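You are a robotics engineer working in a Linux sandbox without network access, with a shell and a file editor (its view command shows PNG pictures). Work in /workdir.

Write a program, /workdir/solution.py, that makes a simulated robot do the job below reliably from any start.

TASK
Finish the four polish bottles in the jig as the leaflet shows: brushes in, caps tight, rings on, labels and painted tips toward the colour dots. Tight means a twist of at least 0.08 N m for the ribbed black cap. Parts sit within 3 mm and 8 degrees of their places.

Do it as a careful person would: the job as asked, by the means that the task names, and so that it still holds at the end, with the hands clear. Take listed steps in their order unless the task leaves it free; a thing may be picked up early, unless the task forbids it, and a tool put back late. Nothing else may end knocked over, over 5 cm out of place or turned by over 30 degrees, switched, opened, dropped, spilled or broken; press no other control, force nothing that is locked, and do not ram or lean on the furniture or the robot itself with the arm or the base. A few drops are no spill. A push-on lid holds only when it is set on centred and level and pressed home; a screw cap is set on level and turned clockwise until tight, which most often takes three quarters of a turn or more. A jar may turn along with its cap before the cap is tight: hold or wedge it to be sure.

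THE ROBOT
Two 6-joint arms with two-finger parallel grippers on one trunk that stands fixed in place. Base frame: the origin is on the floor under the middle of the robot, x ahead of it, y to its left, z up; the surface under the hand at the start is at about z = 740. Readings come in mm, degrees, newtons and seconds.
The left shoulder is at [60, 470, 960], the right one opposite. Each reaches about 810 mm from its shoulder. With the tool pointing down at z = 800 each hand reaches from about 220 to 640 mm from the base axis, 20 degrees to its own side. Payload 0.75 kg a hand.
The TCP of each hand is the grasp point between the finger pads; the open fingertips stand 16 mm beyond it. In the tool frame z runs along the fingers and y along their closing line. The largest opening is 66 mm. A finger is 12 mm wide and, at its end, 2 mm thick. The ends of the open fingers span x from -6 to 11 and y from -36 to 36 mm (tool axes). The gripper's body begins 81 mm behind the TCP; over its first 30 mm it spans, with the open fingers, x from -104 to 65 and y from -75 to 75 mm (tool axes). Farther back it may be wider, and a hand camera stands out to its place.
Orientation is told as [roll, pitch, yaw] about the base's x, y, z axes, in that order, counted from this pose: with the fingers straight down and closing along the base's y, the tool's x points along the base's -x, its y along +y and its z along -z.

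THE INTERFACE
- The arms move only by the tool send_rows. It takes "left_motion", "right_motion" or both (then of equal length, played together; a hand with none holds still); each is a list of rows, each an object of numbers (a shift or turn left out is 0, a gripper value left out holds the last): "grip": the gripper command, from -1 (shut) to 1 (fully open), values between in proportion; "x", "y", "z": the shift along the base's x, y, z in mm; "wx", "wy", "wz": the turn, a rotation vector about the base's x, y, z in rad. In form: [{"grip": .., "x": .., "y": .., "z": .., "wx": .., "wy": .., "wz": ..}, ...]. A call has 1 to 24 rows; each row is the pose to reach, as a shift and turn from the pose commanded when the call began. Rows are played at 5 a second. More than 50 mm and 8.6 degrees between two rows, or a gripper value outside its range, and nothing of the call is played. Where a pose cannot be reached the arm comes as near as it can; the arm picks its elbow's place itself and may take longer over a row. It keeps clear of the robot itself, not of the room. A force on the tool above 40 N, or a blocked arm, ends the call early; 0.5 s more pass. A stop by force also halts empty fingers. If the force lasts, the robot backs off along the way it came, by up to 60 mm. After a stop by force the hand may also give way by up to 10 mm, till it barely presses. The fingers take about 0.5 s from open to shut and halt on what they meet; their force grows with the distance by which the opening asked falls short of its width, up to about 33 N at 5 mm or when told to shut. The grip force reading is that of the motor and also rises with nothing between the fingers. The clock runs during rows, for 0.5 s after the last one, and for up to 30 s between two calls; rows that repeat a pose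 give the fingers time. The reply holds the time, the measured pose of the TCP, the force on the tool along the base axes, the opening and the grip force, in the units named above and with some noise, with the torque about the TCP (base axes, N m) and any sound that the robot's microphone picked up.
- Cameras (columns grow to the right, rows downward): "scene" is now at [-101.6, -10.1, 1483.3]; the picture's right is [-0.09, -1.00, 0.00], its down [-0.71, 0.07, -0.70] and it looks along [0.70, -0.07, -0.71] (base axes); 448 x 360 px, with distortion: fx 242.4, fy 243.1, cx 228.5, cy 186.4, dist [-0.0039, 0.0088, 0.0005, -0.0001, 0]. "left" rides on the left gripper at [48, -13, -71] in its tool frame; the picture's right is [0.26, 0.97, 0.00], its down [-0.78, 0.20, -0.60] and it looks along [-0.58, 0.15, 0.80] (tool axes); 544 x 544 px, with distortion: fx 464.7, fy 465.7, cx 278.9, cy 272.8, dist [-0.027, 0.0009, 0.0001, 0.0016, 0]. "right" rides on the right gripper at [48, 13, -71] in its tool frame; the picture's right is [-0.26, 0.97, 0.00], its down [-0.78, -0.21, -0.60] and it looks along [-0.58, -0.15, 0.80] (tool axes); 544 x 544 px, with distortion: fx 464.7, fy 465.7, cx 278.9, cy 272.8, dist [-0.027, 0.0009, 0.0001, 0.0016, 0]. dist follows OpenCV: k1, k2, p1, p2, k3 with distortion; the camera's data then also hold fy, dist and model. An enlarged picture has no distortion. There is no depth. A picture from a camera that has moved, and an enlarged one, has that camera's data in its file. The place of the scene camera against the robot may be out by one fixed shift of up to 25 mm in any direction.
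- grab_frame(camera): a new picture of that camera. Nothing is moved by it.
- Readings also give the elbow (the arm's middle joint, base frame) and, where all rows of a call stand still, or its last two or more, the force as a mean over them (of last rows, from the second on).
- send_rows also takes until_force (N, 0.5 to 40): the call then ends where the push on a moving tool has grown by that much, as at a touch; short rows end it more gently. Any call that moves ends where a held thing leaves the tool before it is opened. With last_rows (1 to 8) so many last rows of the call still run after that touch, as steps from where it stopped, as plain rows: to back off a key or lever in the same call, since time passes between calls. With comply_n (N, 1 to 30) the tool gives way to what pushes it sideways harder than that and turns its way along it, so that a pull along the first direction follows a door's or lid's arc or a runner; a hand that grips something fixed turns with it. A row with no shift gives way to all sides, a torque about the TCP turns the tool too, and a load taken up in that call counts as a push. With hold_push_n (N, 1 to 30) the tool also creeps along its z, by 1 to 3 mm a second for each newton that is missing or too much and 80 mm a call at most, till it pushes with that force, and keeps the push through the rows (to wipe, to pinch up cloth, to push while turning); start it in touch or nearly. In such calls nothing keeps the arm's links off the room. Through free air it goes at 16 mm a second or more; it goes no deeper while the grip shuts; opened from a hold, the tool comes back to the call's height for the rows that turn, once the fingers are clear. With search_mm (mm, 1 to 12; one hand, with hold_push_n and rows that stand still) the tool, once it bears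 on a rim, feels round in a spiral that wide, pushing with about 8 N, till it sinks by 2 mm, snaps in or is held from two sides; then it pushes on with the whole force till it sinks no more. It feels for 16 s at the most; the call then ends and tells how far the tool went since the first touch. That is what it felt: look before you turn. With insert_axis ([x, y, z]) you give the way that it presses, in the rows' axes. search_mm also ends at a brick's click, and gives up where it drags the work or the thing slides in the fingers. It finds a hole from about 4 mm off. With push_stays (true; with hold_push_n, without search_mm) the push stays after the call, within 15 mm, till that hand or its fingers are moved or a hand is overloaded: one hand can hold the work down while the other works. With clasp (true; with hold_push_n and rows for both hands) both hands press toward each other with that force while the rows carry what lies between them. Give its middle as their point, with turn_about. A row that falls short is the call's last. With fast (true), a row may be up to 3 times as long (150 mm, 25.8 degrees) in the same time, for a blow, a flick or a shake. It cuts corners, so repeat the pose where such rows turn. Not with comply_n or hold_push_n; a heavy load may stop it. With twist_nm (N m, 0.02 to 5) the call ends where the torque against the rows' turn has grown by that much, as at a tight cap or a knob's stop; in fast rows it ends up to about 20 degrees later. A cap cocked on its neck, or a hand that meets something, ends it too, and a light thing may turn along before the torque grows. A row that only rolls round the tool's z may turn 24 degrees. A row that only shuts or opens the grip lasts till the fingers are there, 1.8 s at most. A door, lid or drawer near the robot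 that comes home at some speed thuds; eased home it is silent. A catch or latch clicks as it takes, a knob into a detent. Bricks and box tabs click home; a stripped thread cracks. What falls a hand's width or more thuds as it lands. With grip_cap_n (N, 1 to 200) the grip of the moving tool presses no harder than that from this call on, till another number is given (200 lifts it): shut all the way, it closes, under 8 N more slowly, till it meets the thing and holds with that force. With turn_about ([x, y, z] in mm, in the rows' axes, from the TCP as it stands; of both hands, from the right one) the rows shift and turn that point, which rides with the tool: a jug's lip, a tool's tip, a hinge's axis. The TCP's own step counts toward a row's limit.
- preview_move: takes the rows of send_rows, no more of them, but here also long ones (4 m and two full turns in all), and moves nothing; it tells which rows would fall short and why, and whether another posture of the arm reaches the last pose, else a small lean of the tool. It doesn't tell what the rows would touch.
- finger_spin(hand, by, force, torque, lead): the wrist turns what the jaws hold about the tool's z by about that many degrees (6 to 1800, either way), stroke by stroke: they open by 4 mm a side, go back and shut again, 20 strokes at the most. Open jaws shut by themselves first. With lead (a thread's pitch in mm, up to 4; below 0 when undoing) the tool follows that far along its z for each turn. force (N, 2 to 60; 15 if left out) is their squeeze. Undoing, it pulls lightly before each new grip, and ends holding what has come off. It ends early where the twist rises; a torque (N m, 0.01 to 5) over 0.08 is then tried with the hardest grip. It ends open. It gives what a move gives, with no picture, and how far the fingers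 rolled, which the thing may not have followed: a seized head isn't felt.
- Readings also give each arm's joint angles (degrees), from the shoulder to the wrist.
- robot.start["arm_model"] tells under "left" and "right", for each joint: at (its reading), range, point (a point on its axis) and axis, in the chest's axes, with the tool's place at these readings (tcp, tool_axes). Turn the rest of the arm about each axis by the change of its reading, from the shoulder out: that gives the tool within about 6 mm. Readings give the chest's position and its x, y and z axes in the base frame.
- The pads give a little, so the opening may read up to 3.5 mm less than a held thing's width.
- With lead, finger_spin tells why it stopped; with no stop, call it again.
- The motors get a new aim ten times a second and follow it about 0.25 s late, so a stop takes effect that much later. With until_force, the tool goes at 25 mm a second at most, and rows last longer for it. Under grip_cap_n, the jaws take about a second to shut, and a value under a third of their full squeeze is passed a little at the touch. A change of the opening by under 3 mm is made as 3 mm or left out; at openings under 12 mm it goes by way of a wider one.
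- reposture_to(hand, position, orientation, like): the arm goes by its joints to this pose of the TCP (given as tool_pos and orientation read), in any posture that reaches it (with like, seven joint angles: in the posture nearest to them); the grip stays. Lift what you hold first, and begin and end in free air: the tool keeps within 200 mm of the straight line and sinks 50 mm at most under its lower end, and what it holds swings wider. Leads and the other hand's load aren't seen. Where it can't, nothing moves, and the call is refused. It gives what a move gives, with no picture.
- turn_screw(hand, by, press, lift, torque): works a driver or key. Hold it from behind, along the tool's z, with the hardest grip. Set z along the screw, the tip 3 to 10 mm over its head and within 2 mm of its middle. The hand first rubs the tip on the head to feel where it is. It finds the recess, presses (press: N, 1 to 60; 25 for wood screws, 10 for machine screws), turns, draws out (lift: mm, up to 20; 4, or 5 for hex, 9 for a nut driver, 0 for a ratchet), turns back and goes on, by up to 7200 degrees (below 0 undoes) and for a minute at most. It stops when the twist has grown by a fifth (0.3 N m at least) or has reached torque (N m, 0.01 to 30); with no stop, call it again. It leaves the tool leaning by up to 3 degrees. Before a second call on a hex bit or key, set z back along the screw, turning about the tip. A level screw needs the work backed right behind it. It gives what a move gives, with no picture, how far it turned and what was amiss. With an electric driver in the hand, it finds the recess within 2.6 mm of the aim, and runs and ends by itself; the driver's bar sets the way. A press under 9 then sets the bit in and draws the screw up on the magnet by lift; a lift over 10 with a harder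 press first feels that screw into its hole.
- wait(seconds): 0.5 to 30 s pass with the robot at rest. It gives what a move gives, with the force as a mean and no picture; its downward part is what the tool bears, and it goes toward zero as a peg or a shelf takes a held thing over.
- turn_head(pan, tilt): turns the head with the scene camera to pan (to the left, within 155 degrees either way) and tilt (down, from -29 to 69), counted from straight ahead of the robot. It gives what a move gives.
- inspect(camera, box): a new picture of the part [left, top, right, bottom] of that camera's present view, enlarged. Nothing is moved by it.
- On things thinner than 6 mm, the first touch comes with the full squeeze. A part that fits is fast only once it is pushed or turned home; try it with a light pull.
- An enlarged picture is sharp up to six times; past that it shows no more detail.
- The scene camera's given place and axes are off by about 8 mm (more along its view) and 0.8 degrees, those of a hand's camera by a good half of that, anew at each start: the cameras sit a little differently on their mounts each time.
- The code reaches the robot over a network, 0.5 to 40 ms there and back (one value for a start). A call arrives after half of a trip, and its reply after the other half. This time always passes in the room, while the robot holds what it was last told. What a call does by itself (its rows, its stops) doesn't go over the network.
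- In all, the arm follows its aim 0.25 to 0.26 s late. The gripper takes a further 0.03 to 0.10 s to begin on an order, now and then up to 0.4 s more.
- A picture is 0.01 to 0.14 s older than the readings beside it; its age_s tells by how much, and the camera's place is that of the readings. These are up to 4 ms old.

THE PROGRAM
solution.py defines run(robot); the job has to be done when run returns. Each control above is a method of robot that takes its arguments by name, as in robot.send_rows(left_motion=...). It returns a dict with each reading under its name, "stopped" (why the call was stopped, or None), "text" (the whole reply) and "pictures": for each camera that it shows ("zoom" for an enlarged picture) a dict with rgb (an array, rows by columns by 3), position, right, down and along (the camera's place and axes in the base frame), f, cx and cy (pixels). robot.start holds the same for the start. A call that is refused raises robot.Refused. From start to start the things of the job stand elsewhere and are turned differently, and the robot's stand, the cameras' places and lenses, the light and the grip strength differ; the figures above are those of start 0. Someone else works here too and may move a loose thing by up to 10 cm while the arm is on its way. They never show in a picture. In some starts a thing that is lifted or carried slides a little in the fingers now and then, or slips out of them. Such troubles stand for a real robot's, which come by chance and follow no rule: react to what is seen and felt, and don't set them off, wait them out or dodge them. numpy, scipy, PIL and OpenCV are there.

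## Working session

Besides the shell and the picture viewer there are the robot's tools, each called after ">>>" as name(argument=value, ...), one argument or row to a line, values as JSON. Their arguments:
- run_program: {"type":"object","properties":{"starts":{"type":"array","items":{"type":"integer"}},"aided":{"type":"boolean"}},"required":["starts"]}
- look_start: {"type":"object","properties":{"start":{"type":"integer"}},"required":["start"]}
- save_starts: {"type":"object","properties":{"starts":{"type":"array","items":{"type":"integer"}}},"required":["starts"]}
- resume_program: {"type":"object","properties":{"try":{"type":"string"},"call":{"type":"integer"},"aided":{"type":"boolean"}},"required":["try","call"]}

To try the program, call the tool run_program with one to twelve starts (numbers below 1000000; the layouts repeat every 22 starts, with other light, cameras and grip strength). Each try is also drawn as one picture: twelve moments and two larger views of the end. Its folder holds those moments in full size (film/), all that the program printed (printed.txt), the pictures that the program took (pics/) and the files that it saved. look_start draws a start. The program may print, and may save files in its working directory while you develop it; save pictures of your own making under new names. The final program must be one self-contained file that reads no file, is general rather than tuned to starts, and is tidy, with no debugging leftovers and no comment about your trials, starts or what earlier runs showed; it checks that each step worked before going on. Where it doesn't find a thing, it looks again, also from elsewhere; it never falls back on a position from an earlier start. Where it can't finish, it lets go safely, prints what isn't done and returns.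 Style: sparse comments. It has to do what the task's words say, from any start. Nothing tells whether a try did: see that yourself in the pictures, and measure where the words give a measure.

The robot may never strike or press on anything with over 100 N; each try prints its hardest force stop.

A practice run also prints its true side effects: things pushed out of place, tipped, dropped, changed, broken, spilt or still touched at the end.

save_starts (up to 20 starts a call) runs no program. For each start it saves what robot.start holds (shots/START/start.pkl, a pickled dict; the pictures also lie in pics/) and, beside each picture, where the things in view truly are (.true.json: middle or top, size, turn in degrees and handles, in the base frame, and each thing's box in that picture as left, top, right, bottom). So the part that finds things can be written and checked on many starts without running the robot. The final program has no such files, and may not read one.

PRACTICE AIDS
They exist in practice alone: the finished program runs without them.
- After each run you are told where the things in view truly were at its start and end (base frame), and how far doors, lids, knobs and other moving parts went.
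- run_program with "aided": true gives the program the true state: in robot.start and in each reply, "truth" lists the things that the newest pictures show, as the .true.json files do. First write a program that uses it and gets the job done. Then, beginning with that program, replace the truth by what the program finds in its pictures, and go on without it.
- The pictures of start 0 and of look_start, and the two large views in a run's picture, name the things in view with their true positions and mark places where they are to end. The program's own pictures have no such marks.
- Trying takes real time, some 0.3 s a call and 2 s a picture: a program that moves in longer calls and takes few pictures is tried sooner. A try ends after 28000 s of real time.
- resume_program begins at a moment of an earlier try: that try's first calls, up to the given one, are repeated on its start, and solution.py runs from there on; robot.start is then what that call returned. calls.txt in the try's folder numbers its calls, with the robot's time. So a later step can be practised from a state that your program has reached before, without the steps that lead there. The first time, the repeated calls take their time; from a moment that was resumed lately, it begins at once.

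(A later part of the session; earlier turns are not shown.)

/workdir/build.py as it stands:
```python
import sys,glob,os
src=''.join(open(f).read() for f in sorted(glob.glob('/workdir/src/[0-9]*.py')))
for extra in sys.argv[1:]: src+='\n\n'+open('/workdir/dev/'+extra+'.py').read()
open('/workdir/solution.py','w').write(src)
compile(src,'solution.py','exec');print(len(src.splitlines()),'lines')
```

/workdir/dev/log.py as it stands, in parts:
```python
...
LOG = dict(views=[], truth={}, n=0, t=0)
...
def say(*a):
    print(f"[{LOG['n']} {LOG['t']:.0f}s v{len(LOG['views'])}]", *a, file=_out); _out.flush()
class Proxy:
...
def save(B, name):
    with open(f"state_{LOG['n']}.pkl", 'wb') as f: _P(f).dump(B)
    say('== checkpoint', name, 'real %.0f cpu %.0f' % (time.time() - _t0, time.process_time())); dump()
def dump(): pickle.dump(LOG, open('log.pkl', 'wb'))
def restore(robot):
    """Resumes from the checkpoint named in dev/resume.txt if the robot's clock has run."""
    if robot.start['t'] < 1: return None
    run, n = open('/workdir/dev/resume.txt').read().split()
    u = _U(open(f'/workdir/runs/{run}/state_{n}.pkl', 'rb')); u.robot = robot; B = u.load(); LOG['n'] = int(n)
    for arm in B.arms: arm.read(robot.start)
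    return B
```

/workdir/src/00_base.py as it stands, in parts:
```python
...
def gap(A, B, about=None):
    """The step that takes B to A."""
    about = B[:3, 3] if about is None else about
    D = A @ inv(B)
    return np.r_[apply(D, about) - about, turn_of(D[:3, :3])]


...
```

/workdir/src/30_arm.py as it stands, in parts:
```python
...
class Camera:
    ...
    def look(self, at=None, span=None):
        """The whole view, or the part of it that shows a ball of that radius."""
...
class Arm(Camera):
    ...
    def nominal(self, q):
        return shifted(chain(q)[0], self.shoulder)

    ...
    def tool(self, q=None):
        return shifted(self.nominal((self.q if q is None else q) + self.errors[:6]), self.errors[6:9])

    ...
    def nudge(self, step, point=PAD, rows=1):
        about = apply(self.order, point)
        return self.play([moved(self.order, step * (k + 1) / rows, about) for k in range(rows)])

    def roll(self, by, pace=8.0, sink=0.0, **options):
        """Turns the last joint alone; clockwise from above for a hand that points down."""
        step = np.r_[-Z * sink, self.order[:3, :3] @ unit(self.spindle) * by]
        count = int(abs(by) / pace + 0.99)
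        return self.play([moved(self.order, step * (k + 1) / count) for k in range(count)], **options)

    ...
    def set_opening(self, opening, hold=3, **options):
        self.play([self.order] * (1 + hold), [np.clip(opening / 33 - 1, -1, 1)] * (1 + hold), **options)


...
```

```bash
cd /workdir; cat src/50_bench.py src/60_job.py
```

```text
# -------------------------------------------------------- looking and moving

class Part(Body):
    """A thing to be placed. It is oriented once its label or its open end is known."""

    def __init__(self, shape, T):
        super().__init__(shape, T)
        self.kind, self.colour = shape.name, shape.tone
        self.located, self.oriented = False, self.kind in ("ring", "brush")
        self.slot, self.views = None, []


def shape_of(kind, slot):
    return {"bottle": bottle(COLOURS[slot]), "ring": ring(COLOURS[slot]), "cap": CAP, "brush": BRUSH}[kind]


class Bench:
    """The robot, what it knows of the things on the table, and how it gets about."""

    def __init__(self, robot):
        self.robot = robot
        self.head = Head(robot)
        self.arms = self.left, self.right = Arm(robot, "left"), Arm(robot, "right")
        self.calibration = Calibration([self.head, *self.arms])
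        self.jig, self.boards, self.parts, self.fixtures = None, [], [], [STAND]
        self.limits = np.array([(200, -450), (790, 540)], float)
        self.random = np.random.default_rng(0)

    def supports(self):
        return self.boards + [self.jig] * (self.jig is not None)

    def things(self, *but):
        held = [arm.load for arm in self.arms]
        return [body for body in self.supports() + self.parts if body not in (*but, *held)]

    def obstacles(self, *but):
        return self.fixtures + self.things(*but)

    def nearer(self, at):
        return min(self.arms, key=lambda arm: norm(at - arm.shoulder))

    # ---- moving

    def riders(self, arm):
        """Points of the hand and its load."""
        load = [apply(arm.held, arm.load.shape.surface)] if arm.load else []
        return np.vstack([hand_points(arm.opening), *load])

    def travel(self, arm, q, hold):
        bodies = self.obstacles() + [CLUTTER] * (arm.load is None)
        if not arm.follow(arm.sweep(*route(arm, q, self.riders(arm), bodies)), hold=hold):
            raise Trouble(f"the {arm.name} arm was stopped: {arm.stopped}")

    def go(self, arm, q, hold=2):
        self.park(self.right if arm is self.left else self.left, 330)
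        self.travel(arm, q, hold)

    def park(self, arm, unless_beyond=np.inf):
        T = pose((300, 450 * arm.side, 930), aim(-10 * arm.side))
        if arm.tool()[1, 3] * arm.side < unless_beyond and norm(arm.miss(T)) > 30:
            self.travel(arm, arm.joints(T), 0)

    def overlook(self, at, span):
        """A picture by the scene camera with the arms out of the way."""
        for arm in self.arms:
            self.park(arm)
        return self.head.look(np.array(at, float), span)

    def watch(self, arm, body, earlier=(), wanted=None):
        """Looks at a thing from a new side, if possible from one of the wanted directions."""
        q, poses, eyes = (np.concatenate(column) for column in
                          zip(*[viewpoints(arm, body.at, distance) for distance in (170, 220, 280)]))
        toward = unit(eyes - body.at)
        cost = np.abs(angle(toward, Z) - 42) / 25 + norm(eyes - body.at) / 200 + norm(q - arm.q) / 250
        for view in earlier:
            cost += 2 * ramp(angle(toward, view.eye - body.at), 55, 10)
        if wanted is not None:
            cost += 3 * ramp((toward @ wanted.T).max(1), 0.6, 0.2)
        order = np.argsort(cost)[:600]
        order = order[room(poses[order], hand_points(66), self.obstacles() + [CLUTTER], 15) > 12][:60]
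        if not len(order):
            raise Trouble(f"no view of the {body.shape.name}")
        points = apply(body.T, body.shape.surface[::7])
        best = min(order, key=lambda i: cost[i] + 4 * hidden(eyes[i], points, self.things(body)).mean())
        if arm.opening < 60:
            arm.set_opening(66, 1)
        self.go(arm, q[best])
        return arm.look(body.at, body.shape.radius + 35)

    # ---- landmarks

    def find_jig(self, near=None):
        for at in [near] * (near is not None) + [(520, 40), (350, 0), (520, 200), (520, -150)]:
            T = spot_jig(self.overlook((*at, JIG_TOP), 190))
            if T is not None:
                self.jig = self.jig or Body(JIG, T)
                self.put_jig(T)
                self.calibration.mark(self.jig)
                if self.sight_jig(self.head.look(self.jig.at, 165), learn=True):
                    return
        raise Trouble("the jig is not in sight")

    def put_jig(self, T):
        self.jig.T = flat(*T[:2, 3], JIG_TOP, heading(T[:3, 0]))
        for part in self.parts:
            if part.slot is not None:
                part.T = self.jig.T @ part.seat

    def sight_jig(self, view, hiding=(), learn=False):
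        """The fit of the jig in a picture, or None. It goes into the calibration or else into the jig's pose."""
        cov = view.camera.doubt(view.q, self.jig.at) + spread(6, 6, 1.5, 0.1, 0.1, 2)
        others = self.things(self.jig) + list(hiding)
        fit = max((Fit([view], JIG, self.jig.T, cov, others, reach, start) for start, reach in
                   ((spot_jig(view, self.jig.T, cov), 2.5), (None, 6))), key=lambda fit: fit.score)
        if fit.score < 0.6 or fit.count < 40:
            return None
        if learn:
            self.calibration.add(view, fit, self.jig)
        self.put_jig(self.jig.T if learn else fit.T)
        return fit

    def sight_fingers(self, view):
        """Finds how the camera sits on the hand from where the fingers show."""
        arm = view.camera
        screens, view.screens = view.screens, []
        fit = max((Fit([view], screens[0].shape, arm.tool(), spread(6, 6, 6, 0.5, 0.5, 0.5), (), 3.5, arm.tool() @ pose(d))
                   for d in grid(*[(-6, 0, 6)] * 3)), key=lambda fit: fit.score)
        view.screens = screens
        if fit.score > 0.88:
            self.calibration.add(view, fit)
            arm.sighted = True

    def calibrate(self, arm, count):
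        """Looks at the jig, each time from where the arm's pose is least certain."""
        if arm.opening < 60:
            arm.set_opening(66, 1)
        for _ in range(2 * count + 1):
            options = []
            for along, distance in ((-50, 170), (50, 170), (0, 240)):
                at = apply(self.jig.T, (along, 0, 0))
                q, poses, eyes = viewpoints(arm, at, distance)
                across = np.abs(poses[:, :3, 1] @ self.jig.T[:3, 0])
                keep = np.flatnonzero((across < 0.75) & (eyes[:, 2] > at[2] + 0.55 * distance))
                keep = self.random.permutation(keep)[:60]
                keep = keep[room(poses[keep], hand_points(66), self.obstacles() + [CLUTTER]) > 28]
                options += [(np.linalg.slogdet(arm.doubt(q[i], at))[1] - norm(q[i] - arm.q) / 150, q[i]) for i in keep]
            if not options:
                break
            self.go(arm, max(options, key=lambda option: option[0])[1])
            view = arm.look()
            if not arm.sighted:
                self.sight_fingers(view)
            count -= bool(self.sight_jig(view, learn=True))
            if count == 0:
                return
        raise Trouble(f"the {arm.name} hand gets no good view of the jig")

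    def find_boards(self):
        """Finds the two boards and, from them, the leaflet behind and the other job at the side."""
        for shape, side in ((BOTTLE_BOARD, 1), (BRUSH_BOARD, -1)):
            for at, span in (((580, 290 * side), 200), ((520, 250 * side), 260), ((640, 330 * side), 260)):
                fit = spot_board(self.overlook((*at, TABLE), span), shape, [self.jig])
                if fit:
                    view = self.head.look(fit.T[:3, 3], 160)
                    fit = Fit([view], shape, fit.T, spread(8, 8, 4, 0.5, 0.5, 2), [self.jig], 5)
                    self.boards.append(Body(shape, flat(*fit.T[:2, 3], TABLE + 8, heading(fit.T[:3, 0]))))
                    self.calibration.mark(self.boards[-1])
                    self.calibration.add(view, fit, self.boards[-1])
                    break
            else:
                raise Trouble("a board is not in sight")
        back, edge = self.boards[0].at[0] + 164, self.boards[1].at[1] - 205
        leaflet = Solid(np.vstack([grid((back, 950), (-700, 700), (TABLE,)), grid((back + 130, 950), (-700, 700), (1000,))]))
        self.fixtures = [STAND, Body(Shape("fixture", [leaflet]), np.eye(4)), fixture((200, 800), (-700, edge - 15), (700, 830))]
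        self.limits = np.array([(200, edge), (back + 15, 560)])

    # ---- parts

    def seek(self, view, shape, most):
        """Adds things of that shape where the picture has patches of its tone that nothing known accounts for."""
        tried, found = [], []
        thick = int(10 * view.scale(view.on_level(view.size / 2, TABLE))) if shape.name == "cap" else 1
        for _ in range(most):
            known = [apply(body.T, solid.points) for body in self.parts for solid in body.shape.solids
                     if shape.tone in (solid.tone, "black")]
            known += [apply(self.jig.T, mark.points) for mark in JIG.marks[1:]]
            uv, area = view.blobs(shape.tone, 12, known, thick)
            places = view.on_level(uv, TABLE + 18)
            size = area / view.scale(places) ** 2
            inside = np.all((places[:, :2] > self.limits[0]) & (places[:, :2] < self.limits[1]), 1)
            for place in places[inside & (size > 110) & (size < 5000)]:
                if all(norm(place - other) > 4 for other, _ in tried):
                    tried.append((place, detect([view], shape, place, 24, self.things(), self.supports())))
            fits = [fit for _, fit in tried if fit and fit.score > 0.5 and fit.count > 25
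                    and all(norm(fit.T[:3, 3] - part.at) > 15 for part in self.parts if part.kind == shape.name)]
            if not fits:
                break
            found.append(Part(shape, max(fits, key=lambda fit: fit.score).T))
            self.parts.append(found[-1])
        return found

    def missing(self):
        """Shapes of the things not yet found, with their numbers."""
        wanted = [(shape_of(kind, slot), 1) for kind in ("bottle", "ring") for slot in range(4)] + [(CAP, 4)]
        counts = [(shape, count - sum((part.kind, part.colour) == (shape.name, shape.tone) for part in self.parts))
                  for shape, count in wanted]
        return [(shape, count) for shape, count in counts if count > 0]

    def survey(self, near=None):
        """Looks over the table till all the things are found."""
        left, right = (board.at[:2] for board in self.boards)
        tiles = [left, right - (40, 20), (560, 30), (340, -230), (340, 270), (320, 20), (660, -260), (600, 430)]
        for at in [near] * (near is not None) + tiles:
            if not self.missing():
                return
            view = self.overlook((*at, TABLE + 15), 165)
            for shape, count in self.missing():
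                self.seek(view, shape, count)

    def locate(self, part):
        """Measures a loose part from two or more sides, till its label or its open end is known."""
        arm, shape, views = self.nearer(part.at), part.shape, []
        others, signs, fit = self.things(part), np.zeros(4), None
        for _ in range(4):
            wanted = None
            if not part.oriented and fit:
                wanted = (np.array([-quarter(part.T, k)[:3, 1] for k in range(4) if signs[k] > -0.5])
                          if part.kind == "bottle" else np.outer((-1, 1), part.T[:3, 2]))
                if len(views) >= 2 and wanted[:, 2].max() < -0.5:
                    break
            views.insert(0, self.watch(arm, part, views, wanted))
            fit = detect(views, shape, part.at, 16 if len(views) == 1 or not fit else 8, others, self.supports())
            if not fit or fit.score < 0.4:
                fit = None
                if len(views) >= 2:
                    break
                continue
            part.T, part.oriented = fit.T, part.kind == "ring"
            signs = self.orient(part, views, fit.poses)
            if len(views) >= 2 and part.oriented and fit.score > 0.6:
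                break
        if not fit or fit.score < 0.5:
            self.parts.remove(part)
            raise Trouble(f"the {part.kind} is not where it was seen")
        part.located, part.views = True, views

    def orient(self, part, views, poses):
        """Turns the part's frame to where the pictures show the label or the open end."""
        others = self.things(part)
        if part.kind == "cap":
            signs = sum(bore_signs(view, T, others) for view, T in zip(views, poses))
            part.oriented = abs(signs[0] - signs[1]) > 0.6
            part.T = turned_over(part.T) if signs[1] > signs[0] + 0.1 else part.T
        elif part.kind == "bottle":
            signs = sum(label_signs(view, T, part.colour, others) for view, T in zip(views, poses))
            best, second = np.sort(signs)[:-3:-1]
            part.oriented = best - second > 0.6 and best > -0.3
            if part.oriented:
                part.T = quarter(part.T, signs.argmax())
        else:
            return None
        return signs


# ----------------------------------------------------------------- the job

SHORTFALLS = {"bottle": 4.0, "brush": 4.0, "cap": 12.0, "ring": 5.0}
SEATS = {"bottle": 0.0, "brush": 11.4, "cap": 32.0, "ring": 17.0}
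STROKES = {"bottle": POCKET_DEPTH, "brush": 39.0, "cap": 24.0, "ring": 38.0}
ENDS = {"bottle": -24.0, "brush": -26.0, "cap": -18.0, "ring": -5.0}
LIFTS = {"bottle": 25.0, "brush": 52.0, "cap": 25.0, "ring": 25.0}


class Job(Bench):
    def prepare(self):
        self.find_jig()
        for arm in self.arms:
            self.calibrate(arm, 3)
        self.find_boards()
        self.survey()

    def bring_jig(self):
        """Draws the jig to where the arms can work upright over it."""
        pulls = 0
        while remoteness(state_of(self.jig.T)) > (12 if pulls else 30) and pulls < 7:
            slots = [slot for slot in range(4) if all(part.slot != slot for part in self.parts)]
            loose = [body for body in self.things(self.jig) if getattr(body, "slot", None) is None]
            number, slot, end = plan_pull(self.jig.T, slots, loose + [STAND])
            self.pull(self.arms[number], slot, end)
            pulls += 1
        if pulls:
            for arm in self.arms:
                self.calibrate(arm, 3)

    def pull(self, arm, slot, end):
        """Hooks the shut fingers into a pocket and draws it to a point."""
        def hook(at, height):
            out = (at - arm.shoulder[:2])
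            R = aim(heading(out), np.degrees(np.arcsin(np.clip((norm(out) - 570) / 200, 0, 0.6))))
            return pose(np.r_[at, JIG_TOP + height] - R @ (PAD[0], 0, 12), R)

        self.go(arm, arm.joints(hook(apply(self.jig.T, POCKETS[slot])[:2], 55)))
        if not self.sight_jig(arm.look()):
            return self.find_jig(self.jig.at[:2])
        start = apply(self.jig.T, POCKETS[slot])[:2]
        arm.set_opening(0, 2)
        arm.line(hook(start, 22), 12)
        arm.settle(hook(start, 12), within=2)
        arm.line(hook(start, -7), 6)
        if arm.miss(hook(start, -7))[2] > -6:
            end = end + unit(end - start) * 7
            for at in np.linspace(start, end, int(norm(end - start) / 30) + 2)[1:]:
                goal = hook(at, -7)
                step = arm.miss(goal) * (1, 1, 0.7, 1, 1, 1)
                if norm(step[:2]) > 55 or not arm.nudge(step, rows=4):
                    break
            arm.nudge(np.r_[unit(start - end) * 8, 0, 0, 0, 0])
        arm.slack, arm.order = np.zeros(6), arm.nominal(arm.q + sag(arm.q))
        arm.follow(arm.sweep(raised(arm, arm.q, 60)))
        arm.set_opening(66, 0)
        self.find_jig(dragged(state_of(self.jig.T)[None], POCKETS[[slot]], end[None], 95)[-1, 0, :2])

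    # ---- taking a part

    def spots(self, arm, part):
        """Free places on the table where the arm can change its grasp."""
        places = grid(range(270, 421, 25), np.arange(190, 431, 25) * arm.side, [TABLE + 4])
        places = places[np.abs(norm((places - arm.shoulder)[:, :2]) - 375) < 45]
        free = distances(places, self.obstacles(part), 95, -np.inf)
        first = free.argmax()
        second = np.argmax(free - 30 * ramp(norm(places - places[first]), 90, 30))
        return places[[first, second], :2]

    def goals(self, kind, slot, base=None):
        """The poses in which a part counts as placed."""
        if base is None:
            base = self.jig.T @ pose(POCKETS[slot] + Z * (24 - POCKET_DEPTH))
        spins = around(15) if kind in ("brush", "cap") else [0]
        return np.array([flat(*base[:2, 3], base[2, 3] + SEATS[kind], heading(self.jig.T[:3, 0]) + spin) for spin in spins])

    def placed(self, kind, slot):
        return next((part for part in self.parts if (part.kind, part.slot) == (kind, slot)), None)

    def plan(self, part, slot):
        goals = self.goals(part.kind, slot)
        if not part.oriented:
            goals = np.array([quarter(goals[0], k) for k in range(4)])
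        for slant in (0, 10, 20):
            moves = [plan_move(arm, part, goals, self.spots(arm, part), self.obstacles(part), LIFTS[part.kind], slant, part.oriented)
                     for arm in self.arms if norm(part.at - arm.shoulder) < 800]
            if any(moves):
                return min(filter(None, moves), key=lambda move: move.cost)
        raise Trouble(f"no way to grasp the {part.kind}")

    def pick(self, part, move):
        arm = move.arm
        stand_off = part.T @ move.reach @ pose(Z * -45)
        wide = room(stand_off[None], hand_points(66), self.obstacles())[0] > 12
        if abs(arm.opening - (66 if wide else move.opening)) > 3:
            arm.set_opening(66 if wide else move.opening, 1)
        self.go(arm, arm.joints(stand_off))
        view = arm.look(part.at, part.shape.radius + 25)
        level = levelled(part.shape, part.T, 2) is not None
        cov = spread(5, 5, 2.5, *[0.7 if level else 4] * 2, 5)
        fit = max((Fit([view] + part.views, part.shape, part.T, cov, self.things(part), reach) for reach in (2.5, 6)),
                  key=lambda fit: fit.score)
        if not fit.count or fit.scores[0] < 0.5:
            part.located = False
            raise Trouble(f"the {part.kind} has moved")
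        part.T = fit.T
        tool = part.T @ move.reach
        if abs(arm.opening - move.opening) > 3:
            arm.set_opening(move.opening, 1)
        arm.line(tool @ pose(Z * -32), 12, hold=0)
        arm.settle(tool @ pose(Z * -26), onward=tool[:3, 2], within=1.2, tries=3)
        part.located, part.views = False, []
        if not arm.line(tool, 6, free=False):
            raise Trouble("the hand met something")
        for _ in range(2):
            miss = arm.miss(tool)
            if abs(miss[2]) > 1.5 or norm(miss[:2]) > 2.5:
                arm.nudge(np.r_[np.clip(miss[:3], -5, 5) * 0.8, 0, 0, 0])
        before = arm.tool()
        arm.set_opening(0, 3)
        if abs(arm.opening - move.width + 1) > 3.5:
            raise Trouble(f"the fingers missed the {part.kind}")
        arm.load, arm.held = part, inv(move.grasp)
        arm.held[[0, 2], 3] += apply(inv(before), part.at)[[0, 2]] - inv(move.reach)[[0, 2], 3]
        self.lift(arm, LIFTS[part.kind])

    def lift(self, arm, height):
        up = arm.tool(raised(arm, arm.q, height))
        if not arm.line(up, 8):
            raise Trouble(f"the {arm.name} arm was stopped: {arm.stopped}")

    def sight_load(self, view):
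        """Measures how the part sits in the fingers."""
        arm = view.camera
        part, tool = arm.load, arm.tool()
        axes = block_diag(tool[:3, :3], tool[:3, :3])
        cov = axes @ spread(3, 0.5, 3, 1.5, 6, 1.5) @ axes.T
        fit = max((Fit([view], part.shape, tool @ arm.held, cov, (), reach) for reach in (2, 5)), key=lambda fit: fit.score)
        if fit.score < 0.5:
            return None
        arm.held = inv(tool) @ fit.T
        return fit

    # ---- putting it down

    def lower(self, arm, T, point, beyond=2.0, press=6.0):
        """Goes down till a little beyond a pose or till it bears on something; tells how far it fell short."""
        for count in range(24):
            miss, push = arm.miss(T, point), arm.push()
            if miss[2] > beyond or push > press:
                break
            step = min(np.clip(-miss[2] / 2, 2.5, 4 + 2 * count), press + 2 - push) + max(-push, 0) / 2
            if not arm.nudge(np.r_[miss[:2] * 0.5 * (push < 3), -step, miss[3:] * 0.3], point, int(step / 3) + 1):
                break
        return -arm.miss(T, point)[2]

    def let_go(self, arm, width):
        part = arm.load
        part.T, arm.load = arm.tool() @ arm.held, None
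        arm.nudge(np.r_[0, 0, max(arm.push(), 0) + 3, 0, 0, 0])
        arm.set_opening(min(width + 12, 66), 2)
        self.lift(arm, 45)

    def set_down(self, part, move):
        arm = move.arm
        self.go(arm, arm.joints(shifted(move.target @ inv(arm.held), Z * 25)))
        self.sight_load(arm.look())
        tool = move.target @ inv(arm.held)
        arm.line(shifted(tool, Z * 7))
        self.lower(arm, tool, arm.held[:3, 3], 4, 5)
        self.let_go(arm, move.width)
        part.T = resting(part, part.at[:2], move.target[:3, :3])
        part.located = part.oriented

    def sight_stack(self, view, slot, hiding=()):
        """The pose that a picture gives to the place of a slot's bottle, or None."""
        seen = self.sight_jig(view, hiding)
        if not seen:
            return None
        base = self.placed("bottle", slot)
        if not base:
            return seen.T @ pose(POCKETS[slot] + Z * (24 - POCKET_DEPTH))
        others = self.things(base) + list(hiding)
        fit = Fit([view], base.shape, seen.T @ base.seat, spread(1, 1, 0.3, 0.3, 0.3, 2.5), others, 2.5)
        return fit.T if fit.score > 0.5 else seen.T @ base.seat

    def outlook(self, arm, gate, slot):
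        """Joint angles near a pose at which the slot and enough of the jig show past the fingers and their load."""
        own = np.vstack([circle(r, z, 8, POCKETS[slot]) for r, z in ((15, 20), (6, 32), (20, 0))])
        marks = apply(self.jig.T, np.vstack([own] + [mark.points for mark in JIG.marks]))
        shifts = np.vstack([Z * 8] + [circle(r, z, 8) for r, z in ((22, 12), (44, 18), (44, 45), (70, 45))])
        tools = poses_from(gate[:3, 3] + shifts, gate[:3, :3])
        q, costs = arm.joints(tools), norm(shifts) / 200
        costs += 5 * ramp(room(tools, self.riders(arm), self.obstacles()), 8, 4) + 10 * ~within_limits(q)
        for i, tool in enumerate(tools):
            screens = [Body(fingers(arm.opening), tool), Body(arm.load.shape, tool @ arm.held), STAND]
            shown = np.all(np.abs(arm.pixel(apply(arm.tool() @ inv(tool), marks)) / arm.size - 0.5) < 0.5, 1)
            shown &= ~hidden(apply(tool, arm.mount()[:3, 3]), marks, screens)
            costs[i] += 1 - shown[:len(own)].mean() + ramp(shown[len(own):].sum(), 130, 50)
        return q[costs.argmin()]

    def insert(self, part, move, slot):
        """Brings the part over its place, aims with the hand's camera and lowers it."""
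        arm, kind = move.arm, part.kind
        above, target = Z * (STROKES[kind] + 4), move.target
        for _ in range(3):
            self.go(arm, self.outlook(arm, shifted(target @ inv(arm.held), above), slot))
            view = arm.look()
            self.sight_load(view)
            load = Body(part.shape, arm.tool() @ arm.held)
            base = self.sight_stack(view, slot, [load])
            if base is None:
                raise Trouble("the jig has moved")
            goals = self.goals(kind, slot, base)
            target = goals[np.argmax(goals[:, :3, 0] @ load.T[:3, 0])]
            tool, point = target @ inv(arm.held), apply(arm.held, Z * ENDS[kind])
            arm.line(shifted(tool, above + Z * 10), hold=0)
            arm.settle(shifted(tool, above), point)
            if self.lower(arm, tool, point) < SHORTFALLS[kind]:
                self.let_go(arm, move.width)
                part.slot, part.seat = slot, inv(self.jig.T) @ shifted(target, Z * (self.goals(kind, slot)[0, 2, 3] - target[2, 3]))
                self.put_jig(self.jig.T)
                return
            arm.line(shifted(tool, above + Z * 10))
        raise Trouble(f"the {kind} does not go in")

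    def tighten(self, slot):
        cap = self.placed("cap", slot)
        arm = self.nearer(cap.at)
        out = heading(cap.at - arm.shoulder)
        self.go(arm, arm.joints(pose(cap.at + Z * 55, aim(out))))
        arm.set_opening(50, 2)
        view = arm.look()
        base = self.sight_stack(view, slot)
        fit = Fit([view], CAP, self.goals("cap", slot, base)[0], spread(0.7, 0.7, 5, 3, 3, 1), self.things(cap), 5)
        say("cap", fit.score, fit.count, (inv(base) @ fit.T)[:3, 3], angle(fit.T[:3, 2], Z))
        tool = pose(fit.T[:3, 3] + Z * 12, aim(out))
        arm.settle(shifted(tool, Z * 26), Z * 8)
        arm.line(tool, 6, free=False)
        say("miss", arm.miss(tool, Z * 8))
        return arm
```

```bash
cd /workdir; cat dev/log.py dev/trace.py dev/t2.py dev/t1.py dev/common.py dev/resume.txt; cat lg vw; ls runs/028_start1 runs/028_start1/state*; cat layouts.txt | head -40
```

```text
import pickle, time, traceback, json, sys
np.set_printoptions(precision=2, suppress=True, linewidth=200)
LOG = dict(views=[], truth={}, n=0, t=0)
_out = open('log.txt', 'w')
_t0 = time.time()
def say(*a):
    print(f"[{LOG['n']} {LOG['t']:.0f}s v{len(LOG['views'])}]", *a, file=_out); _out.flush()
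class Proxy:
    def __init__(s, robot):
        s.robot = robot; s.start = robot.start; s.Refused = robot.Refused; s.note(robot.start)
    def note(s, r):
        LOG['t'] = r.get('t', LOG['t'])
        if 'truth' in r: LOG['last'] = r['truth']
    def __getattr__(s, name):
        def call(**k):
            r = getattr(s.robot, name)(**k); LOG['n'] += 1; s.note(r)
            if name == 'send_rows': LOG.setdefault('moves', []).append((LOG['n'], {a: (b[-1] if a.endswith('motion') else b) for a, b in k.items()}, {a: b for a, b in r.items() if a not in ('pictures', 'text', 'truth')}))
            if r.get('stopped'): say('stopped:', r['stopped'])
            for l in r.get('text', '').splitlines():
                if 'sound' in l.lower() or 'hear' in l.lower(): say('text:', l[:200])
            return r
        return call
_look = Camera.look
def look(self, *a, **k):
    v = _look(self, *a, **k); v.n = len(LOG['views'])
    d = dict(n=LOG['n'], cam=self.name, q=self.q, f=v.f, c=v.centre, T=v.T, opening=getattr(self, 'opening', None),
             tool=self.tool() if self.name != 'scene' else None, tag=sys._getframe(1).f_code.co_name, truth=LOG.get('last'), balance=self.balance)
    LOG['views'].append(d)
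    return v
Camera.look = look
def record(view, f):
    if f is not None and f.count and hasattr(view, 'n'):
        m = f.source == 0; LOG['views'][view.n].setdefault('fits', []).append((f.shape.name, np.float32(view.project(f.points[m])), np.float32(f.good[m]), f.score))
_Fit = Fit.__init__
def _fit(self, views, *a, **k):
    _Fit(self, views, *a, **k)
    if sys._getframe(1).f_code.co_name not in ('at_rest', '<listcomp>', 'spot_board'): record(views[0], self)
Fit.__init__ = _fit
_detect = detect
def detect(views, *a, **k):
    f = _detect(views, *a, **k); record(views[0], f); return f
class _P(pickle.Pickler):
    def persistent_id(s, o):
        if isinstance(o, Proxy): return 'robot'
        if isinstance(o, (type, Shape)):
            for k, v in globals().items():
                if v is o and k[0] != '_' and (isinstance(o, Shape) or o.__module__ == Body.__module__): return k
        if isinstance(o, View): return 'none'
class _U(pickle.Unpickler):
    def persistent_load(s, k): return s.robot if k == 'robot' else None if k == 'none' else globals()[k]
def save(B, name):
    with open(f"state_{LOG['n']}.pkl", 'wb') as f: _P(f).dump(B)
    say('== checkpoint', name, 'real %.0f cpu %.0f' % (time.time() - _t0, time.process_time())); dump()
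def dump(): pickle.dump(LOG, open('log.pkl', 'wb'))
def restore(robot):
    """Resumes from the checkpoint named in dev/resume.txt if the robot's clock has run."""
    if robot.start['t'] < 1: return None
    run, n = open('/workdir/dev/resume.txt').read().split()
    u = _U(open(f'/workdir/runs/{run}/state_{n}.pkl', 'rb')); u.robot = robot; B = u.load(); LOG['n'] = int(n)
    for arm in B.arms: arm.read(robot.start)
    return B
def traced(cls, name, show=lambda self, a, k, r: ''):
    f = getattr(cls, name)
    def g(self, *a, **k):
        try: r = f(self, *a, **k)
        except Trouble as e: say(name, 'TROUBLE', e); raise
        text = show(self, a, k, r)
        if text is not None: say(name, text)
        return r
    setattr(cls, name, g)
def brief(T): return f"({T[0,3]:.1f},{T[1,3]:.1f},{T[2,3]:.1f}) yaw {heading(T[:3,0]):.0f} tilt {angle(T[:3,2],Z):.1f}"
def nm(p): return f"{p.colour[:3]}-{p.kind}"
traced(Bench, 'find_jig', lambda s, a, k, r: brief(s.jig.T) + f' remote {remoteness(state_of(s.jig.T)):.0f}')
traced(Bench, 'sight_jig', lambda s, a, k, r: (f'{a[0].camera.name} FAILED' if not r else None if r.score > .7 and norm(gap(r.T, s.jig.T, apply(r.T, POCKETS[2]))[:3]) < 2 else f'{a[0].camera.name} {r.score:.2f} n{r.count} res {gap(r.T,s.jig.T)}'))
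traced(Bench, 'find_boards', lambda s, a, k, r: ' | '.join(brief(b.T) for b in s.boards))
traced(Bench, 'survey', lambda s, a, k, r: f'missing {[(x.name,x.tone,n) for x,n in s.missing()]}')
traced(Bench, 'locate', lambda s, a, k, r: f'{nm(a[0])} {brief(a[0].T)} views {len(a[0].views)} oriented {a[0].oriented}')
traced(Job, 'pull', lambda s, a, k, r: f'{a[0].name} slot {a[1]} to {a[2]}')
traced(Job, 'plan', lambda s, a, k, r: f'{nm(a[0])} {r.arm.name} final {r.final} cost {r.cost:.1f} w {r.width} open {r.opening:.0f} tilt {angle((a[0].T@r.reach)[:3,2],-Z):.0f}/{angle((r.target@r.grasp)[:3,2],-Z):.0f} camup {(a[0].T@r.reach)[2,0]:.1f}/{(r.target@r.grasp)[2,0]:.1f} to {brief(r.target)}')
traced(Job, 'pick', lambda s, a, k, r: f'{nm(a[0])} {brief(a[0].T)} opening {a[1].arm.opening} held {gap(a[1].arm.held,inv(a[1].grasp))[:3]}')
_sl = Job.sight_load
def sl(self, view):
    h = view.camera.held; r = _sl(self, view); say('sight_load', f'{r.score:.2f} n{r.count} {gap(view.camera.held, h)} sd {np.sqrt(np.diag(r.cov))}' if r else 'FAILED'); return r
Job.sight_load = sl
traced(Job, 'lower', lambda s, a, k, r: f'short {r:.1f} miss {a[0].miss(a[1],a[2])} F {a[0].reply[a[0].name+"_contact_force"]}')
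def truth(name):
    return [(t['centre'], t['yaw'], t['tilt']) for t in LOG.get('last', []) if name in t['name']]
traced(Job, 'sight_stack', lambda s, a, k, r: 'FAILED' if r is None else f'off jig {(inv(s.jig.T)@r)[:3,3]-POCKETS[a[1]]} yaw {heading((inv(s.jig.T)@r)[:3,0]):.1f}')
_nudge = Arm.nudge
def nudge(self, step, point=PAD, rows=1):
    T = self.tool(); r = _nudge(self, step, point, rows)
    if LOG.get('fine'): say('   ', sys._getframe(1).f_code.co_name, 'step', step[:3], 'went', gap(self.tool(), T, apply(T, point))[:3], 'push %.1f' % self.push(), 'F', self.reply[self.name + '_contact_force'])
    return r
Arm.nudge = nudge
_settle = Arm.settle
def settle(self, T, point=PAD, *a, **k):
    n = LOG['n']; _settle(self, T, point, *a, **k); say('settle', LOG['n'] - n, self.miss(T, point))
Arm.settle = settle
def run(robot):
    robot=Proxy(robot);B=restore(robot)
    try:
        arm=B.right;slot=0
        def note(tag):
            arm.look(arm.tool()[:3,3],10)
            c=[t for t in LOG['last'] if 'ribbed' in t['name'] and t['centre'][2]>790];b=[(t['yaw'],t['centre'][2]) for t in LOG['last'] if 'pink bottle' in t['name'] or 'jig' in t['name']]
            say(tag,'q5 %.1f lag %.2f'%(arm.q[5],gap(arm.order,arm.nominal(arm.q))[3:]@arm.tool()[:3,2]),'at',arm.tool()[:3,3],'F',arm.reply['right_contact_force'],'M',arm.reply['right_moment'],'o',arm.opening,[(t['centre'],t['yaw'],t['tilt']) for t in c],b)
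        arm.roll(240,8,sink=2);note('turn')
        arm.set_opening(34,2);note('open');arm.roll(-240);note('back');arm.set_opening(0,3);note('shut');save(B,'third')
        n=0
        for i in range(34):
            arm.roll(10,5,sink=.08);note('turn')
            n+=arm.reply['right_moment'][2]>.3
            if n>3 or arm.q[5]>160: break
    except Exception: traceback.print_exc()
    dump()
def run(robot):
    robot=Proxy(robot);B=restore(robot)
    try:
        if not B:
            B=Job(robot);B.prepare();B.bring_jig();save(B,'near')
        for slot in range(4):
            part=next(p for p in B.parts if (p.kind,p.colour)==('bottle',COLOURS[slot]))
            for k in range(4):
                if not part.located: B.locate(part)
                move=B.plan(part,slot);B.pick(part,move)
                if move.final: break
                B.set_down(part,move)
            tool,point=B.insert(part,move,slot);save(B,'gate')
            B.lower(move.arm,tool,point);B.let_go(move.arm,move.width)
            part.slot=slot;part.seat=inv(B.jig.T)@B.goals('bottle',slot)[0];B.put_jig(B.jig.T)
            B.overlook(B.jig.at,150);say(truth('capping'),truth(COLOURS[slot]+' bottle'))
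        save(B,'bottles')
    except Exception: traceback.print_exc()
    dump()
import sys,glob,pickle,json,os,time
sys.path.insert(0,'/workdir/dev')
def source(upto=89):
    return ''.join(open(f).read() for f in sorted(glob.glob('/workdir/src/[0-9]*.py')) if int(os.path.basename(f)[:2])<=upto)
for _f in sorted(glob.glob('/workdir/src/[0-9]*.py')):
    if int(os.path.basename(_f)[:2])<=89: exec(compile(open(_f).read(),_f,'exec'))
np.set_printoptions(precision=2,suppress=True,linewidth=200)
def canvas(v,sc=1): return cv2.resize(np.uint8(np.clip(v.image,0,255)),None,fx=sc,fy=sc,interpolation=cv2.INTER_CUBIC)
def dots_on(im,uv,col=(255,0,0),sc=1,r=1.0):
    for p in uv:
        if np.all(np.abs(p)<5000): cv2.circle(im,(int(((p[0]+.5)*sc-.5)*16),int(((p[1]+.5)*sc-.5)*16)),int(16*r),col,-1,cv2.LINE_AA,4)
    return im
def fit_on(im,v,f,sc=1,k=0):
    if f.count:
        m=f.source==k;uv=v.project(f.points[m]);g=f.good[m];dots_on(im,uv[g>.6],(0,255,0),sc);dots_on(im,uv[(g<=.6)&(g>.3)],(255,255,0),sc);dots_on(im,uv[g<=.3],(255,0,0),sc)
    return im
def text_on(im,t,y=14): cv2.putText(im,t,(3,y),0,.45,(0,0,0),3);cv2.putText(im,t,(3,y),0,.45,(255,255,0),1);return im
def show(ims,nc=2,out='/workdir/m1.png',sc=1):
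    h=max(i.shape[0] for i in ims);w=max(i.shape[1] for i in ims)
    W=np.zeros((h*((len(ims)+nc-1)//nc),w*nc,3),np.uint8)
    for k,i in enumerate(ims): W[(k//nc)*h:(k//nc)*h+i.shape[0],(k%nc)*w:(k%nc)*w+i.shape[1]]=i
    if sc!=1: W=cv2.resize(W,None,fx=sc,fy=sc,interpolation=cv2.INTER_AREA)
    cv2.imwrite(out,W[...,::-1])
def load(run):
    d=glob.glob(f'/workdir/runs/{run}')[0];L=pickle.load(open(d+'/log.pkl','rb'))
    fs=sorted(glob.glob(d+'/pics/*_zoom.png'),key=lambda f:int(os.path.basename(f).split('_')[0]))
    for v,f in zip(L['views'],fs[len(fs)-len(L['views'])==1:]): v['file']=f
    for v in L['views']: v['wb']=v['balance'] if 'balance' in v else _wb(d,v['cam'])
    return L
import functools
@functools.cache
def _wb(d,cam): return white_balance(cv2.imread(f'{d}/pics/000_{cam}.png')[...,::-1])
def view_of(v):
    w=View(cv2.imread(v['file'])[...,::-1]*v['wb'],v['f'],v['c'],v['T'],[Body(fingers(v['opening']),v['tool'])] if v['cam']!='scene' else [],4 if v['cam']=='scene' else 1.5);w.meta=v;return w

def state(run,n):
    class U(pickle.Unpickler):
        def persistent_load(s,k): return None if k in('robot','none') else globals()[k]
    return U(open(glob.glob(f'/workdir/runs/{run}')[0]+f'/state_{n}.pkl','rb')).load()
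def replay(L,i,sc=1):
    """The picture with the edge points of all the fits that were made first on it."""
    v=L['views'][i];w=view_of(v);im=canvas(w,sc);t=[]
    for name,uv,g,score in v.get('fits',[]):
        dots_on(im,uv[g>.6],(0,255,0),sc);dots_on(im,uv[(g<=.6)&(g>.3)],(255,255,0),sc);dots_on(im,uv[g<=.3],(255,0,0),sc);t.append(f'{name[:4]} {score:.2f}')
    return text_on(im,f"{i} {v['tag']} "+' '.join(t))
027_start1 539
#!/bin/bash
# lg N [pattern]: logs of run N (default: latest)
n=${1:-$(ls /workdir/runs | sort -n | tail -1 | cut -d_ -f1)}
for d in /workdir/runs/${n}_*; do echo "## $(basename $d)"; grep -E "${2:-.}" $d/log.txt | tr -s ' ' | cut -c1-${W:-220}; done
#!/usr/bin/env python3
# vw RUN i,j,k [columns] [scale]
import sys
exec(open('/workdir/dev/common.py').read())
L=load(sys.argv[1]+'*');ids=[j for p in sys.argv[2].split(',') for j in (range(int(p.split('-')[0]),int(p.split('-')[-1])+1))]
sc=float(sys.argv[4]) if len(sys.argv)>4 else .7
show([replay(L,i,sc) for i in ids],int(sys.argv[3]) if len(sys.argv)>3 else 3)
runs/028_start1/state_549.pkl

runs/028_start1:
calls.txt
film
film.png
log.pkl
log.txt
pics
printed.txt
solution.py
state_549.pkl
-- 0
   bottle board [576.0, 310.0, 744.0] [150.0, 270.0, 8.0] -90.0 0 
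   bottle brush [675.0, -209.0, 778.0] [12.0, 12.0, 52.0] -90.0 0 
   brush board [576.0, -245.0, 765.0] [140.0, 270.0, 50.0] -90.0 0 
   capping jig [527.0, 71.0, 752.0] [300.0, 66.0, 25.0] -37.0 0 
   orange swatch ring [538.0, 293.0, 753.0] [28.0, 50.0, 11.0] -14.0 0 
   pink swatch ring [542.0, 348.0, 753.0] [28.0, 50.0, 11.0] -90.0 0 
   purple swatch ring [476.0, 348.0, 753.0] [28.0, 50.0, 11.0] -90.0 0 
   ribbed black cap [396.0, -312.0, 750.0] [20.0, 20.0, 36.0] -11.0 90 
   ribbed black cap [432.0, -275.0, 755.0] [20.0, 20.0, 36.0] 119.0 72 
   ribbed black cap [446.0, -241.0, 758.0] [20.0, 20.0, 36.0] -25.0 90 
   ribbed black cap [530.0, -243.0, 758.0] [20.0, 20.0, 36.0] 138.0 90 
   square orange bottle [623.0, 296.0, 772.0] [28.0, 28.0, 48.0] 150.0 0 
   square pink bottle [625.0, 238.0, 772.0] [28.0, 28.0, 48.0] 152.0 0 
   square purple bottle [702.0, 277.0, 772.0] [28.0, 28.0, 48.0] 101.0 0 
   square teal bottle [477.0, 272.0, 772.0] [28.0, 28.0, 48.0] -90.0 0 
   teal swatch ring [713.0, 373.0, 753.0] [28.0, 50.0, 11.0] -60.0 20 
-- 1
   bottle brush [543.0, -209.0, 778.0] [12.0, 12.0, 52.0] -90.0 0 
   bottle brush [609.0, -209.0, 778.0] [12.0, 12.0, 52.0] -90.0 0 
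   bottle brush [675.0, -209.0, 778.0] [12.0, 12.0, 52.0] -90.0 0 
   capping jig [538.0, 131.0, 752.0] [300.0, 66.0, 25.0] 13.0 0 
   orange swatch ring [608.0, 348.0, 753.0] [28.0, 50.0, 11.0] -90.0 0 
   pink swatch ring [542.0, 348.0, 753.0] [28.0, 50.0, 11.0] -90.0 0 
   purple swatch ring [476.0, 348.0, 753.0] [28.0, 50.0, 11.0] -90.0 0 
   ribbed black cap [427.0, -161.0, 750.0] [20.0, 20.0, 36.0] 153.0 90 
   ribbed black cap [459.0, -339.0, 750.0] [20.0, 20.0, 36.0] -56.0 90 
   ribbed black cap [496.0, -156.0, 754.0] [20.0, 20.0, 36.0] 46.0 77 
   ribbed black cap [498.0, -295.0, 758.0] [20.0, 20.0, 36.0] 150.0 90 
   square orange bottle [543.0, 272.0, 772.0] [28.0, 28.0, 48.0] -90.0 0 
   square pink bottle [609.0, 272.0, 772.0] [28.0, 28.0, 48.0] -90.0 0 
   square purple bottle [669.0, 243.0, 772.0] [28.0, 28.0, 48.0] -24.0 0 
   square teal bottle [477.0, 272.0, 772.0] [28.0, 28.0, 48.0] -90.0 0 
   teal swatch ring [686.0, 369.0, 753.0] [28.0, 50.0, 11.0] 0.0 0 
-- 2
   bottle brush [538.0, -197.0, 778.0] [12.0, 12.0, 52.0] -90.0 0 
   bottle brush [604.0, -196.0, 778.0] [12.0, 12.0, 52.0] -90.0 0 
   bottle brush [670.0, -196.0, 778.0] [12.0, 12.0, 52.0] -90.0 0 
   capping jig [552.0, -5.0, 752.0] [300.0, 66.0, 25.0] 156.0 0 
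   orange swatch ring [538.0, 385.0, 754.0] [28.0, 50.0, 11.0] -14.0 21 
```

```bash
cd /workdir; W=260 ./lg 028 | tail -12; cat runs/028_start1/calls.txt | tail -3; ls runs/028_start1/pics | tail -3; cat runs/028_start1/printed.txt | tail
```

```text
[589 878s v24] turn q5 52.4 lag 0.03 at [ 293.62 -123.59 816.42] F [1.6, 1.5, 1.0] M [0.03, -0.11, 0.16] o 18.8 [([299.0, -124.0, 807.0], 51.0, 1)] [(52.0, 752.0), (52.0, 774.0)]
[591 878s v25] turn q5 62.2 lag 0.21 at [ 293.61 -123.79 816.42] F [0.9, 0.0, 0.2] M [0.11, -0.23, 0.1] o 18.8 [([299.0, -124.0, 807.0], 41.0, 1)] [(52.0, 752.0), (52.0, 774.0)]
[593 879s v26] turn q5 72.4 lag -0.11 at [ 293.69 -123.99 816.13] F [0.2, -2.1, 0.7] M [0.14, -0.1, 0.1] o 18.8 [([299.0, -124.0, 806.0], 31.0, 1)] [(52.0, 752.0), (52.0, 774.0)]
[595 880s v27] turn q5 82.2 lag -0.03 at [ 293.67 -124.28 815.93] F [-0.7, -2.8, 0.8] M [0.17, -0.18, 0.04] o 18.8 [([299.0, -124.0, 806.0], 21.0, 1)] [(52.0, 752.0), (52.0, 773.0)]
[597 881s v28] turn q5 91.7 lag 0.45 at [ 293.75 -124.28 815.81] F [4.0, 1.4, 1.6] M [-0.17, -0.07, 0.15] o 18.8 [([299.0, -123.0, 806.0], 11.0, 1)] [(52.0, 752.0), (52.0, 773.0)]
[599 882s v29] turn q5 102.5 lag -0.16 at [ 293.88 -124.17 815.41] F [4.6, 2.9, 3.9] M [-0.1, 0.09, 0.12] o 18.8 [([299.0, -123.0, 805.0], 1.0, 0)] [(52.0, 752.0), (52.0, 773.0)]
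[601 883s v30] turn q5 112.0 lag 0.35 at [ 293.41 -124.69 815.46] F [1.6, -1.2, 3.4] M [-0.14, -0.08, 0.21] o 18.8 [([299.0, -124.0, 805.0], -9.0, 1)] [(52.0, 752.0), (52.0, 773.0)]
[603 884s v31] turn q5 122.1 lag 0.16 at [ 293.57 -124.38 815.23] F [2.1, 0.9, 1.9] M [-0.17, -0.01, 0.16] o 18.8 [([299.0, -123.0, 805.0], -19.0, 1)] [(52.0, 752.0), (52.0, 773.0)]
[605 885s v32] turn q5 132.0 lag 0.37 at [ 293.4 -124.69 815.25] F [3.4, 2.6, 3.0] M [-0.15, -0.05, 0.13] o 18.8 [([299.0, -124.0, 805.0], -29.0, 1)] [(52.0, 752.0), (51.0, 773.0)]
[607 886s v33] turn q5 142.1 lag 0.20 at [ 293.49 -124.59 815.15] F [3.0, 2.7, 1.5] M [-0.14, 0.05, 0.11] o 18.8 [([300.0, -123.0, 805.0], -39.0, 0)] [(52.0, 752.0), (51.0, 773.0)]
[609 887s v34] turn q5 152.5 lag 0.02 at [ 293.13 -124.79 815.07] F [1.7, 0.3, 1.8] M [-0.1, 0.08, 0.09] o 18.8 [([300.0, -123.0, 805.0], -49.0, 0)] [(52.0, 752.0), (50.0, 773.0)]
[611 888s v35] turn q5 162.4 lag -0.05 at [ 292.9 -125. 815.08] F [0.6, -0.9, -0.3] M [0.16, -0.09, 0.07] o 18.8 [([300.0, -124.0, 805.0], -59.0, 1)] [(52.0, 752.0), (50.0, 773.0)]
609 886.9 s inspect
610 887.9 s send_rows
611 887.9 s inspect
670_zoom.png
672_zoom.json
672_zoom.png
```

View /workdir/runs/028_start1/film.png

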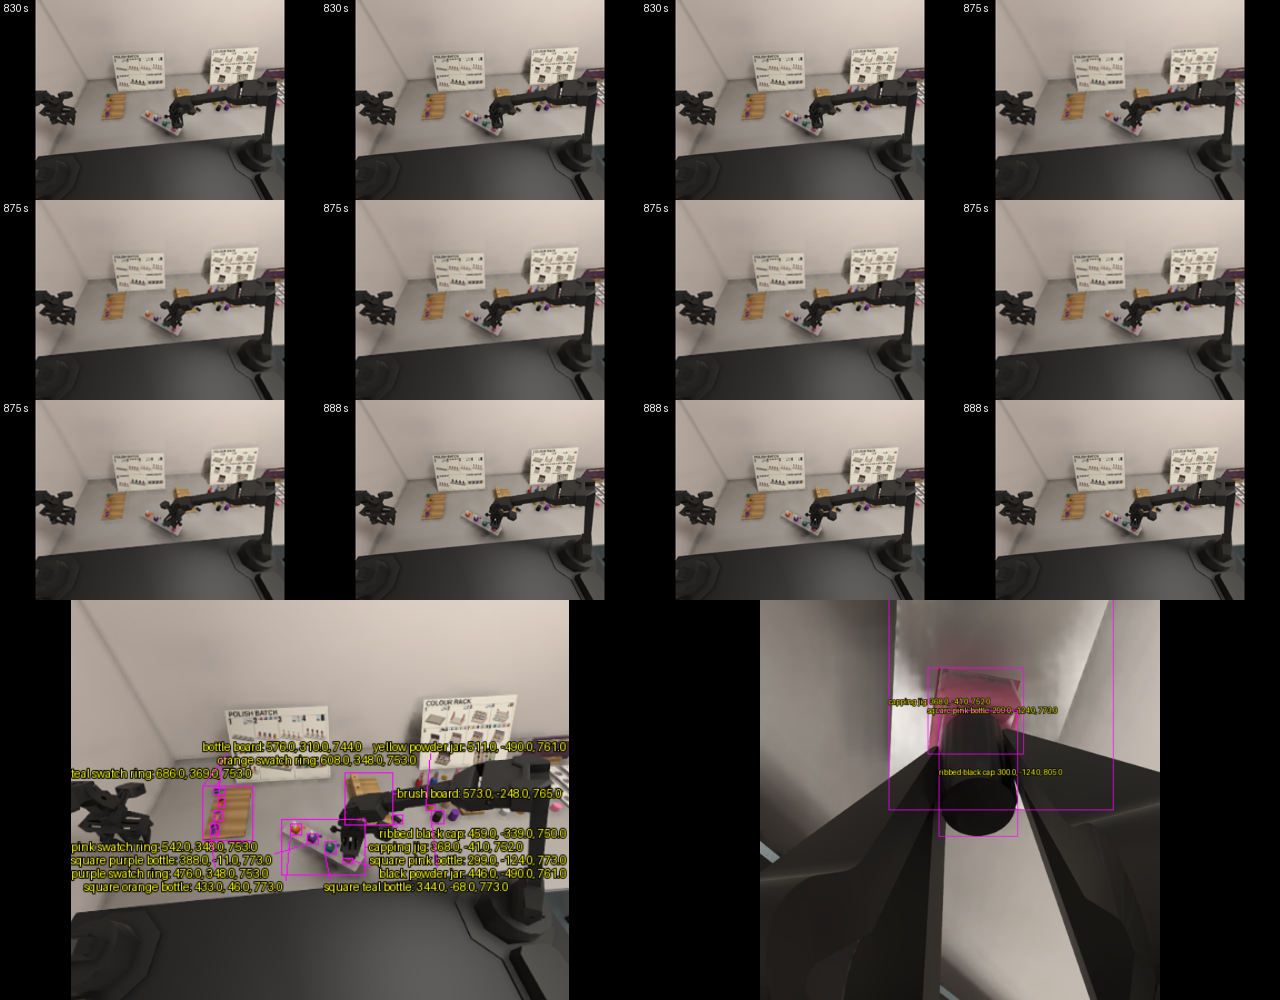

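```bash
cd /workdir; cat > dev/t2.py <<'EOF'
def run(robot):
    robot=Proxy(robot);B=restore(robot)
    try:
        arm=B.right;slot=0
        def note(tag):
            arm.look(arm.tool()[:3,3],10)
            c=[t for t in LOG['last'] if 'ribbed' in t['name'] and t['centre'][2]>790];b=[(t['yaw'],t['centre'][2]) for t in LOG['last'] if 'pink bottle' in t['name'] or 'jig' in t['name']]
            say(tag,'q5 %.1f lag %.2f'%(arm.q[5],gap(arm.order,arm.nominal(arm.q))[3:]@arm.tool()[:3,2]),'at',arm.tool()[:3,3],'F',arm.reply['right_contact_force'],'M',arm.reply['right_moment'],'o',arm.opening,[(t['centre'],t['yaw'],t['tilt']) for t in c],b)
        arm.roll(300,8,sink=2.3);note('turn')
        arm.set_opening(34,2);note('open');arm.roll(-300);note('back');arm.nudge(np.r_[0,0,3,0,0,0]);arm.set_opening(0,3);note('shut');save(B,'fourth')
        n=0
        for i in range(34):
            arm.roll(10,5,sink=.08);note('turn')
            n+=arm.reply['right_moment'][2]>.3
            if n>3 or arm.q[5]>160: break
    except Exception: traceback.print_exc()
    dump()
EOF
echo "028_start1 549" > dev/resume.txt; python3 build.py log trace t2
```

```text
2009 lines
```

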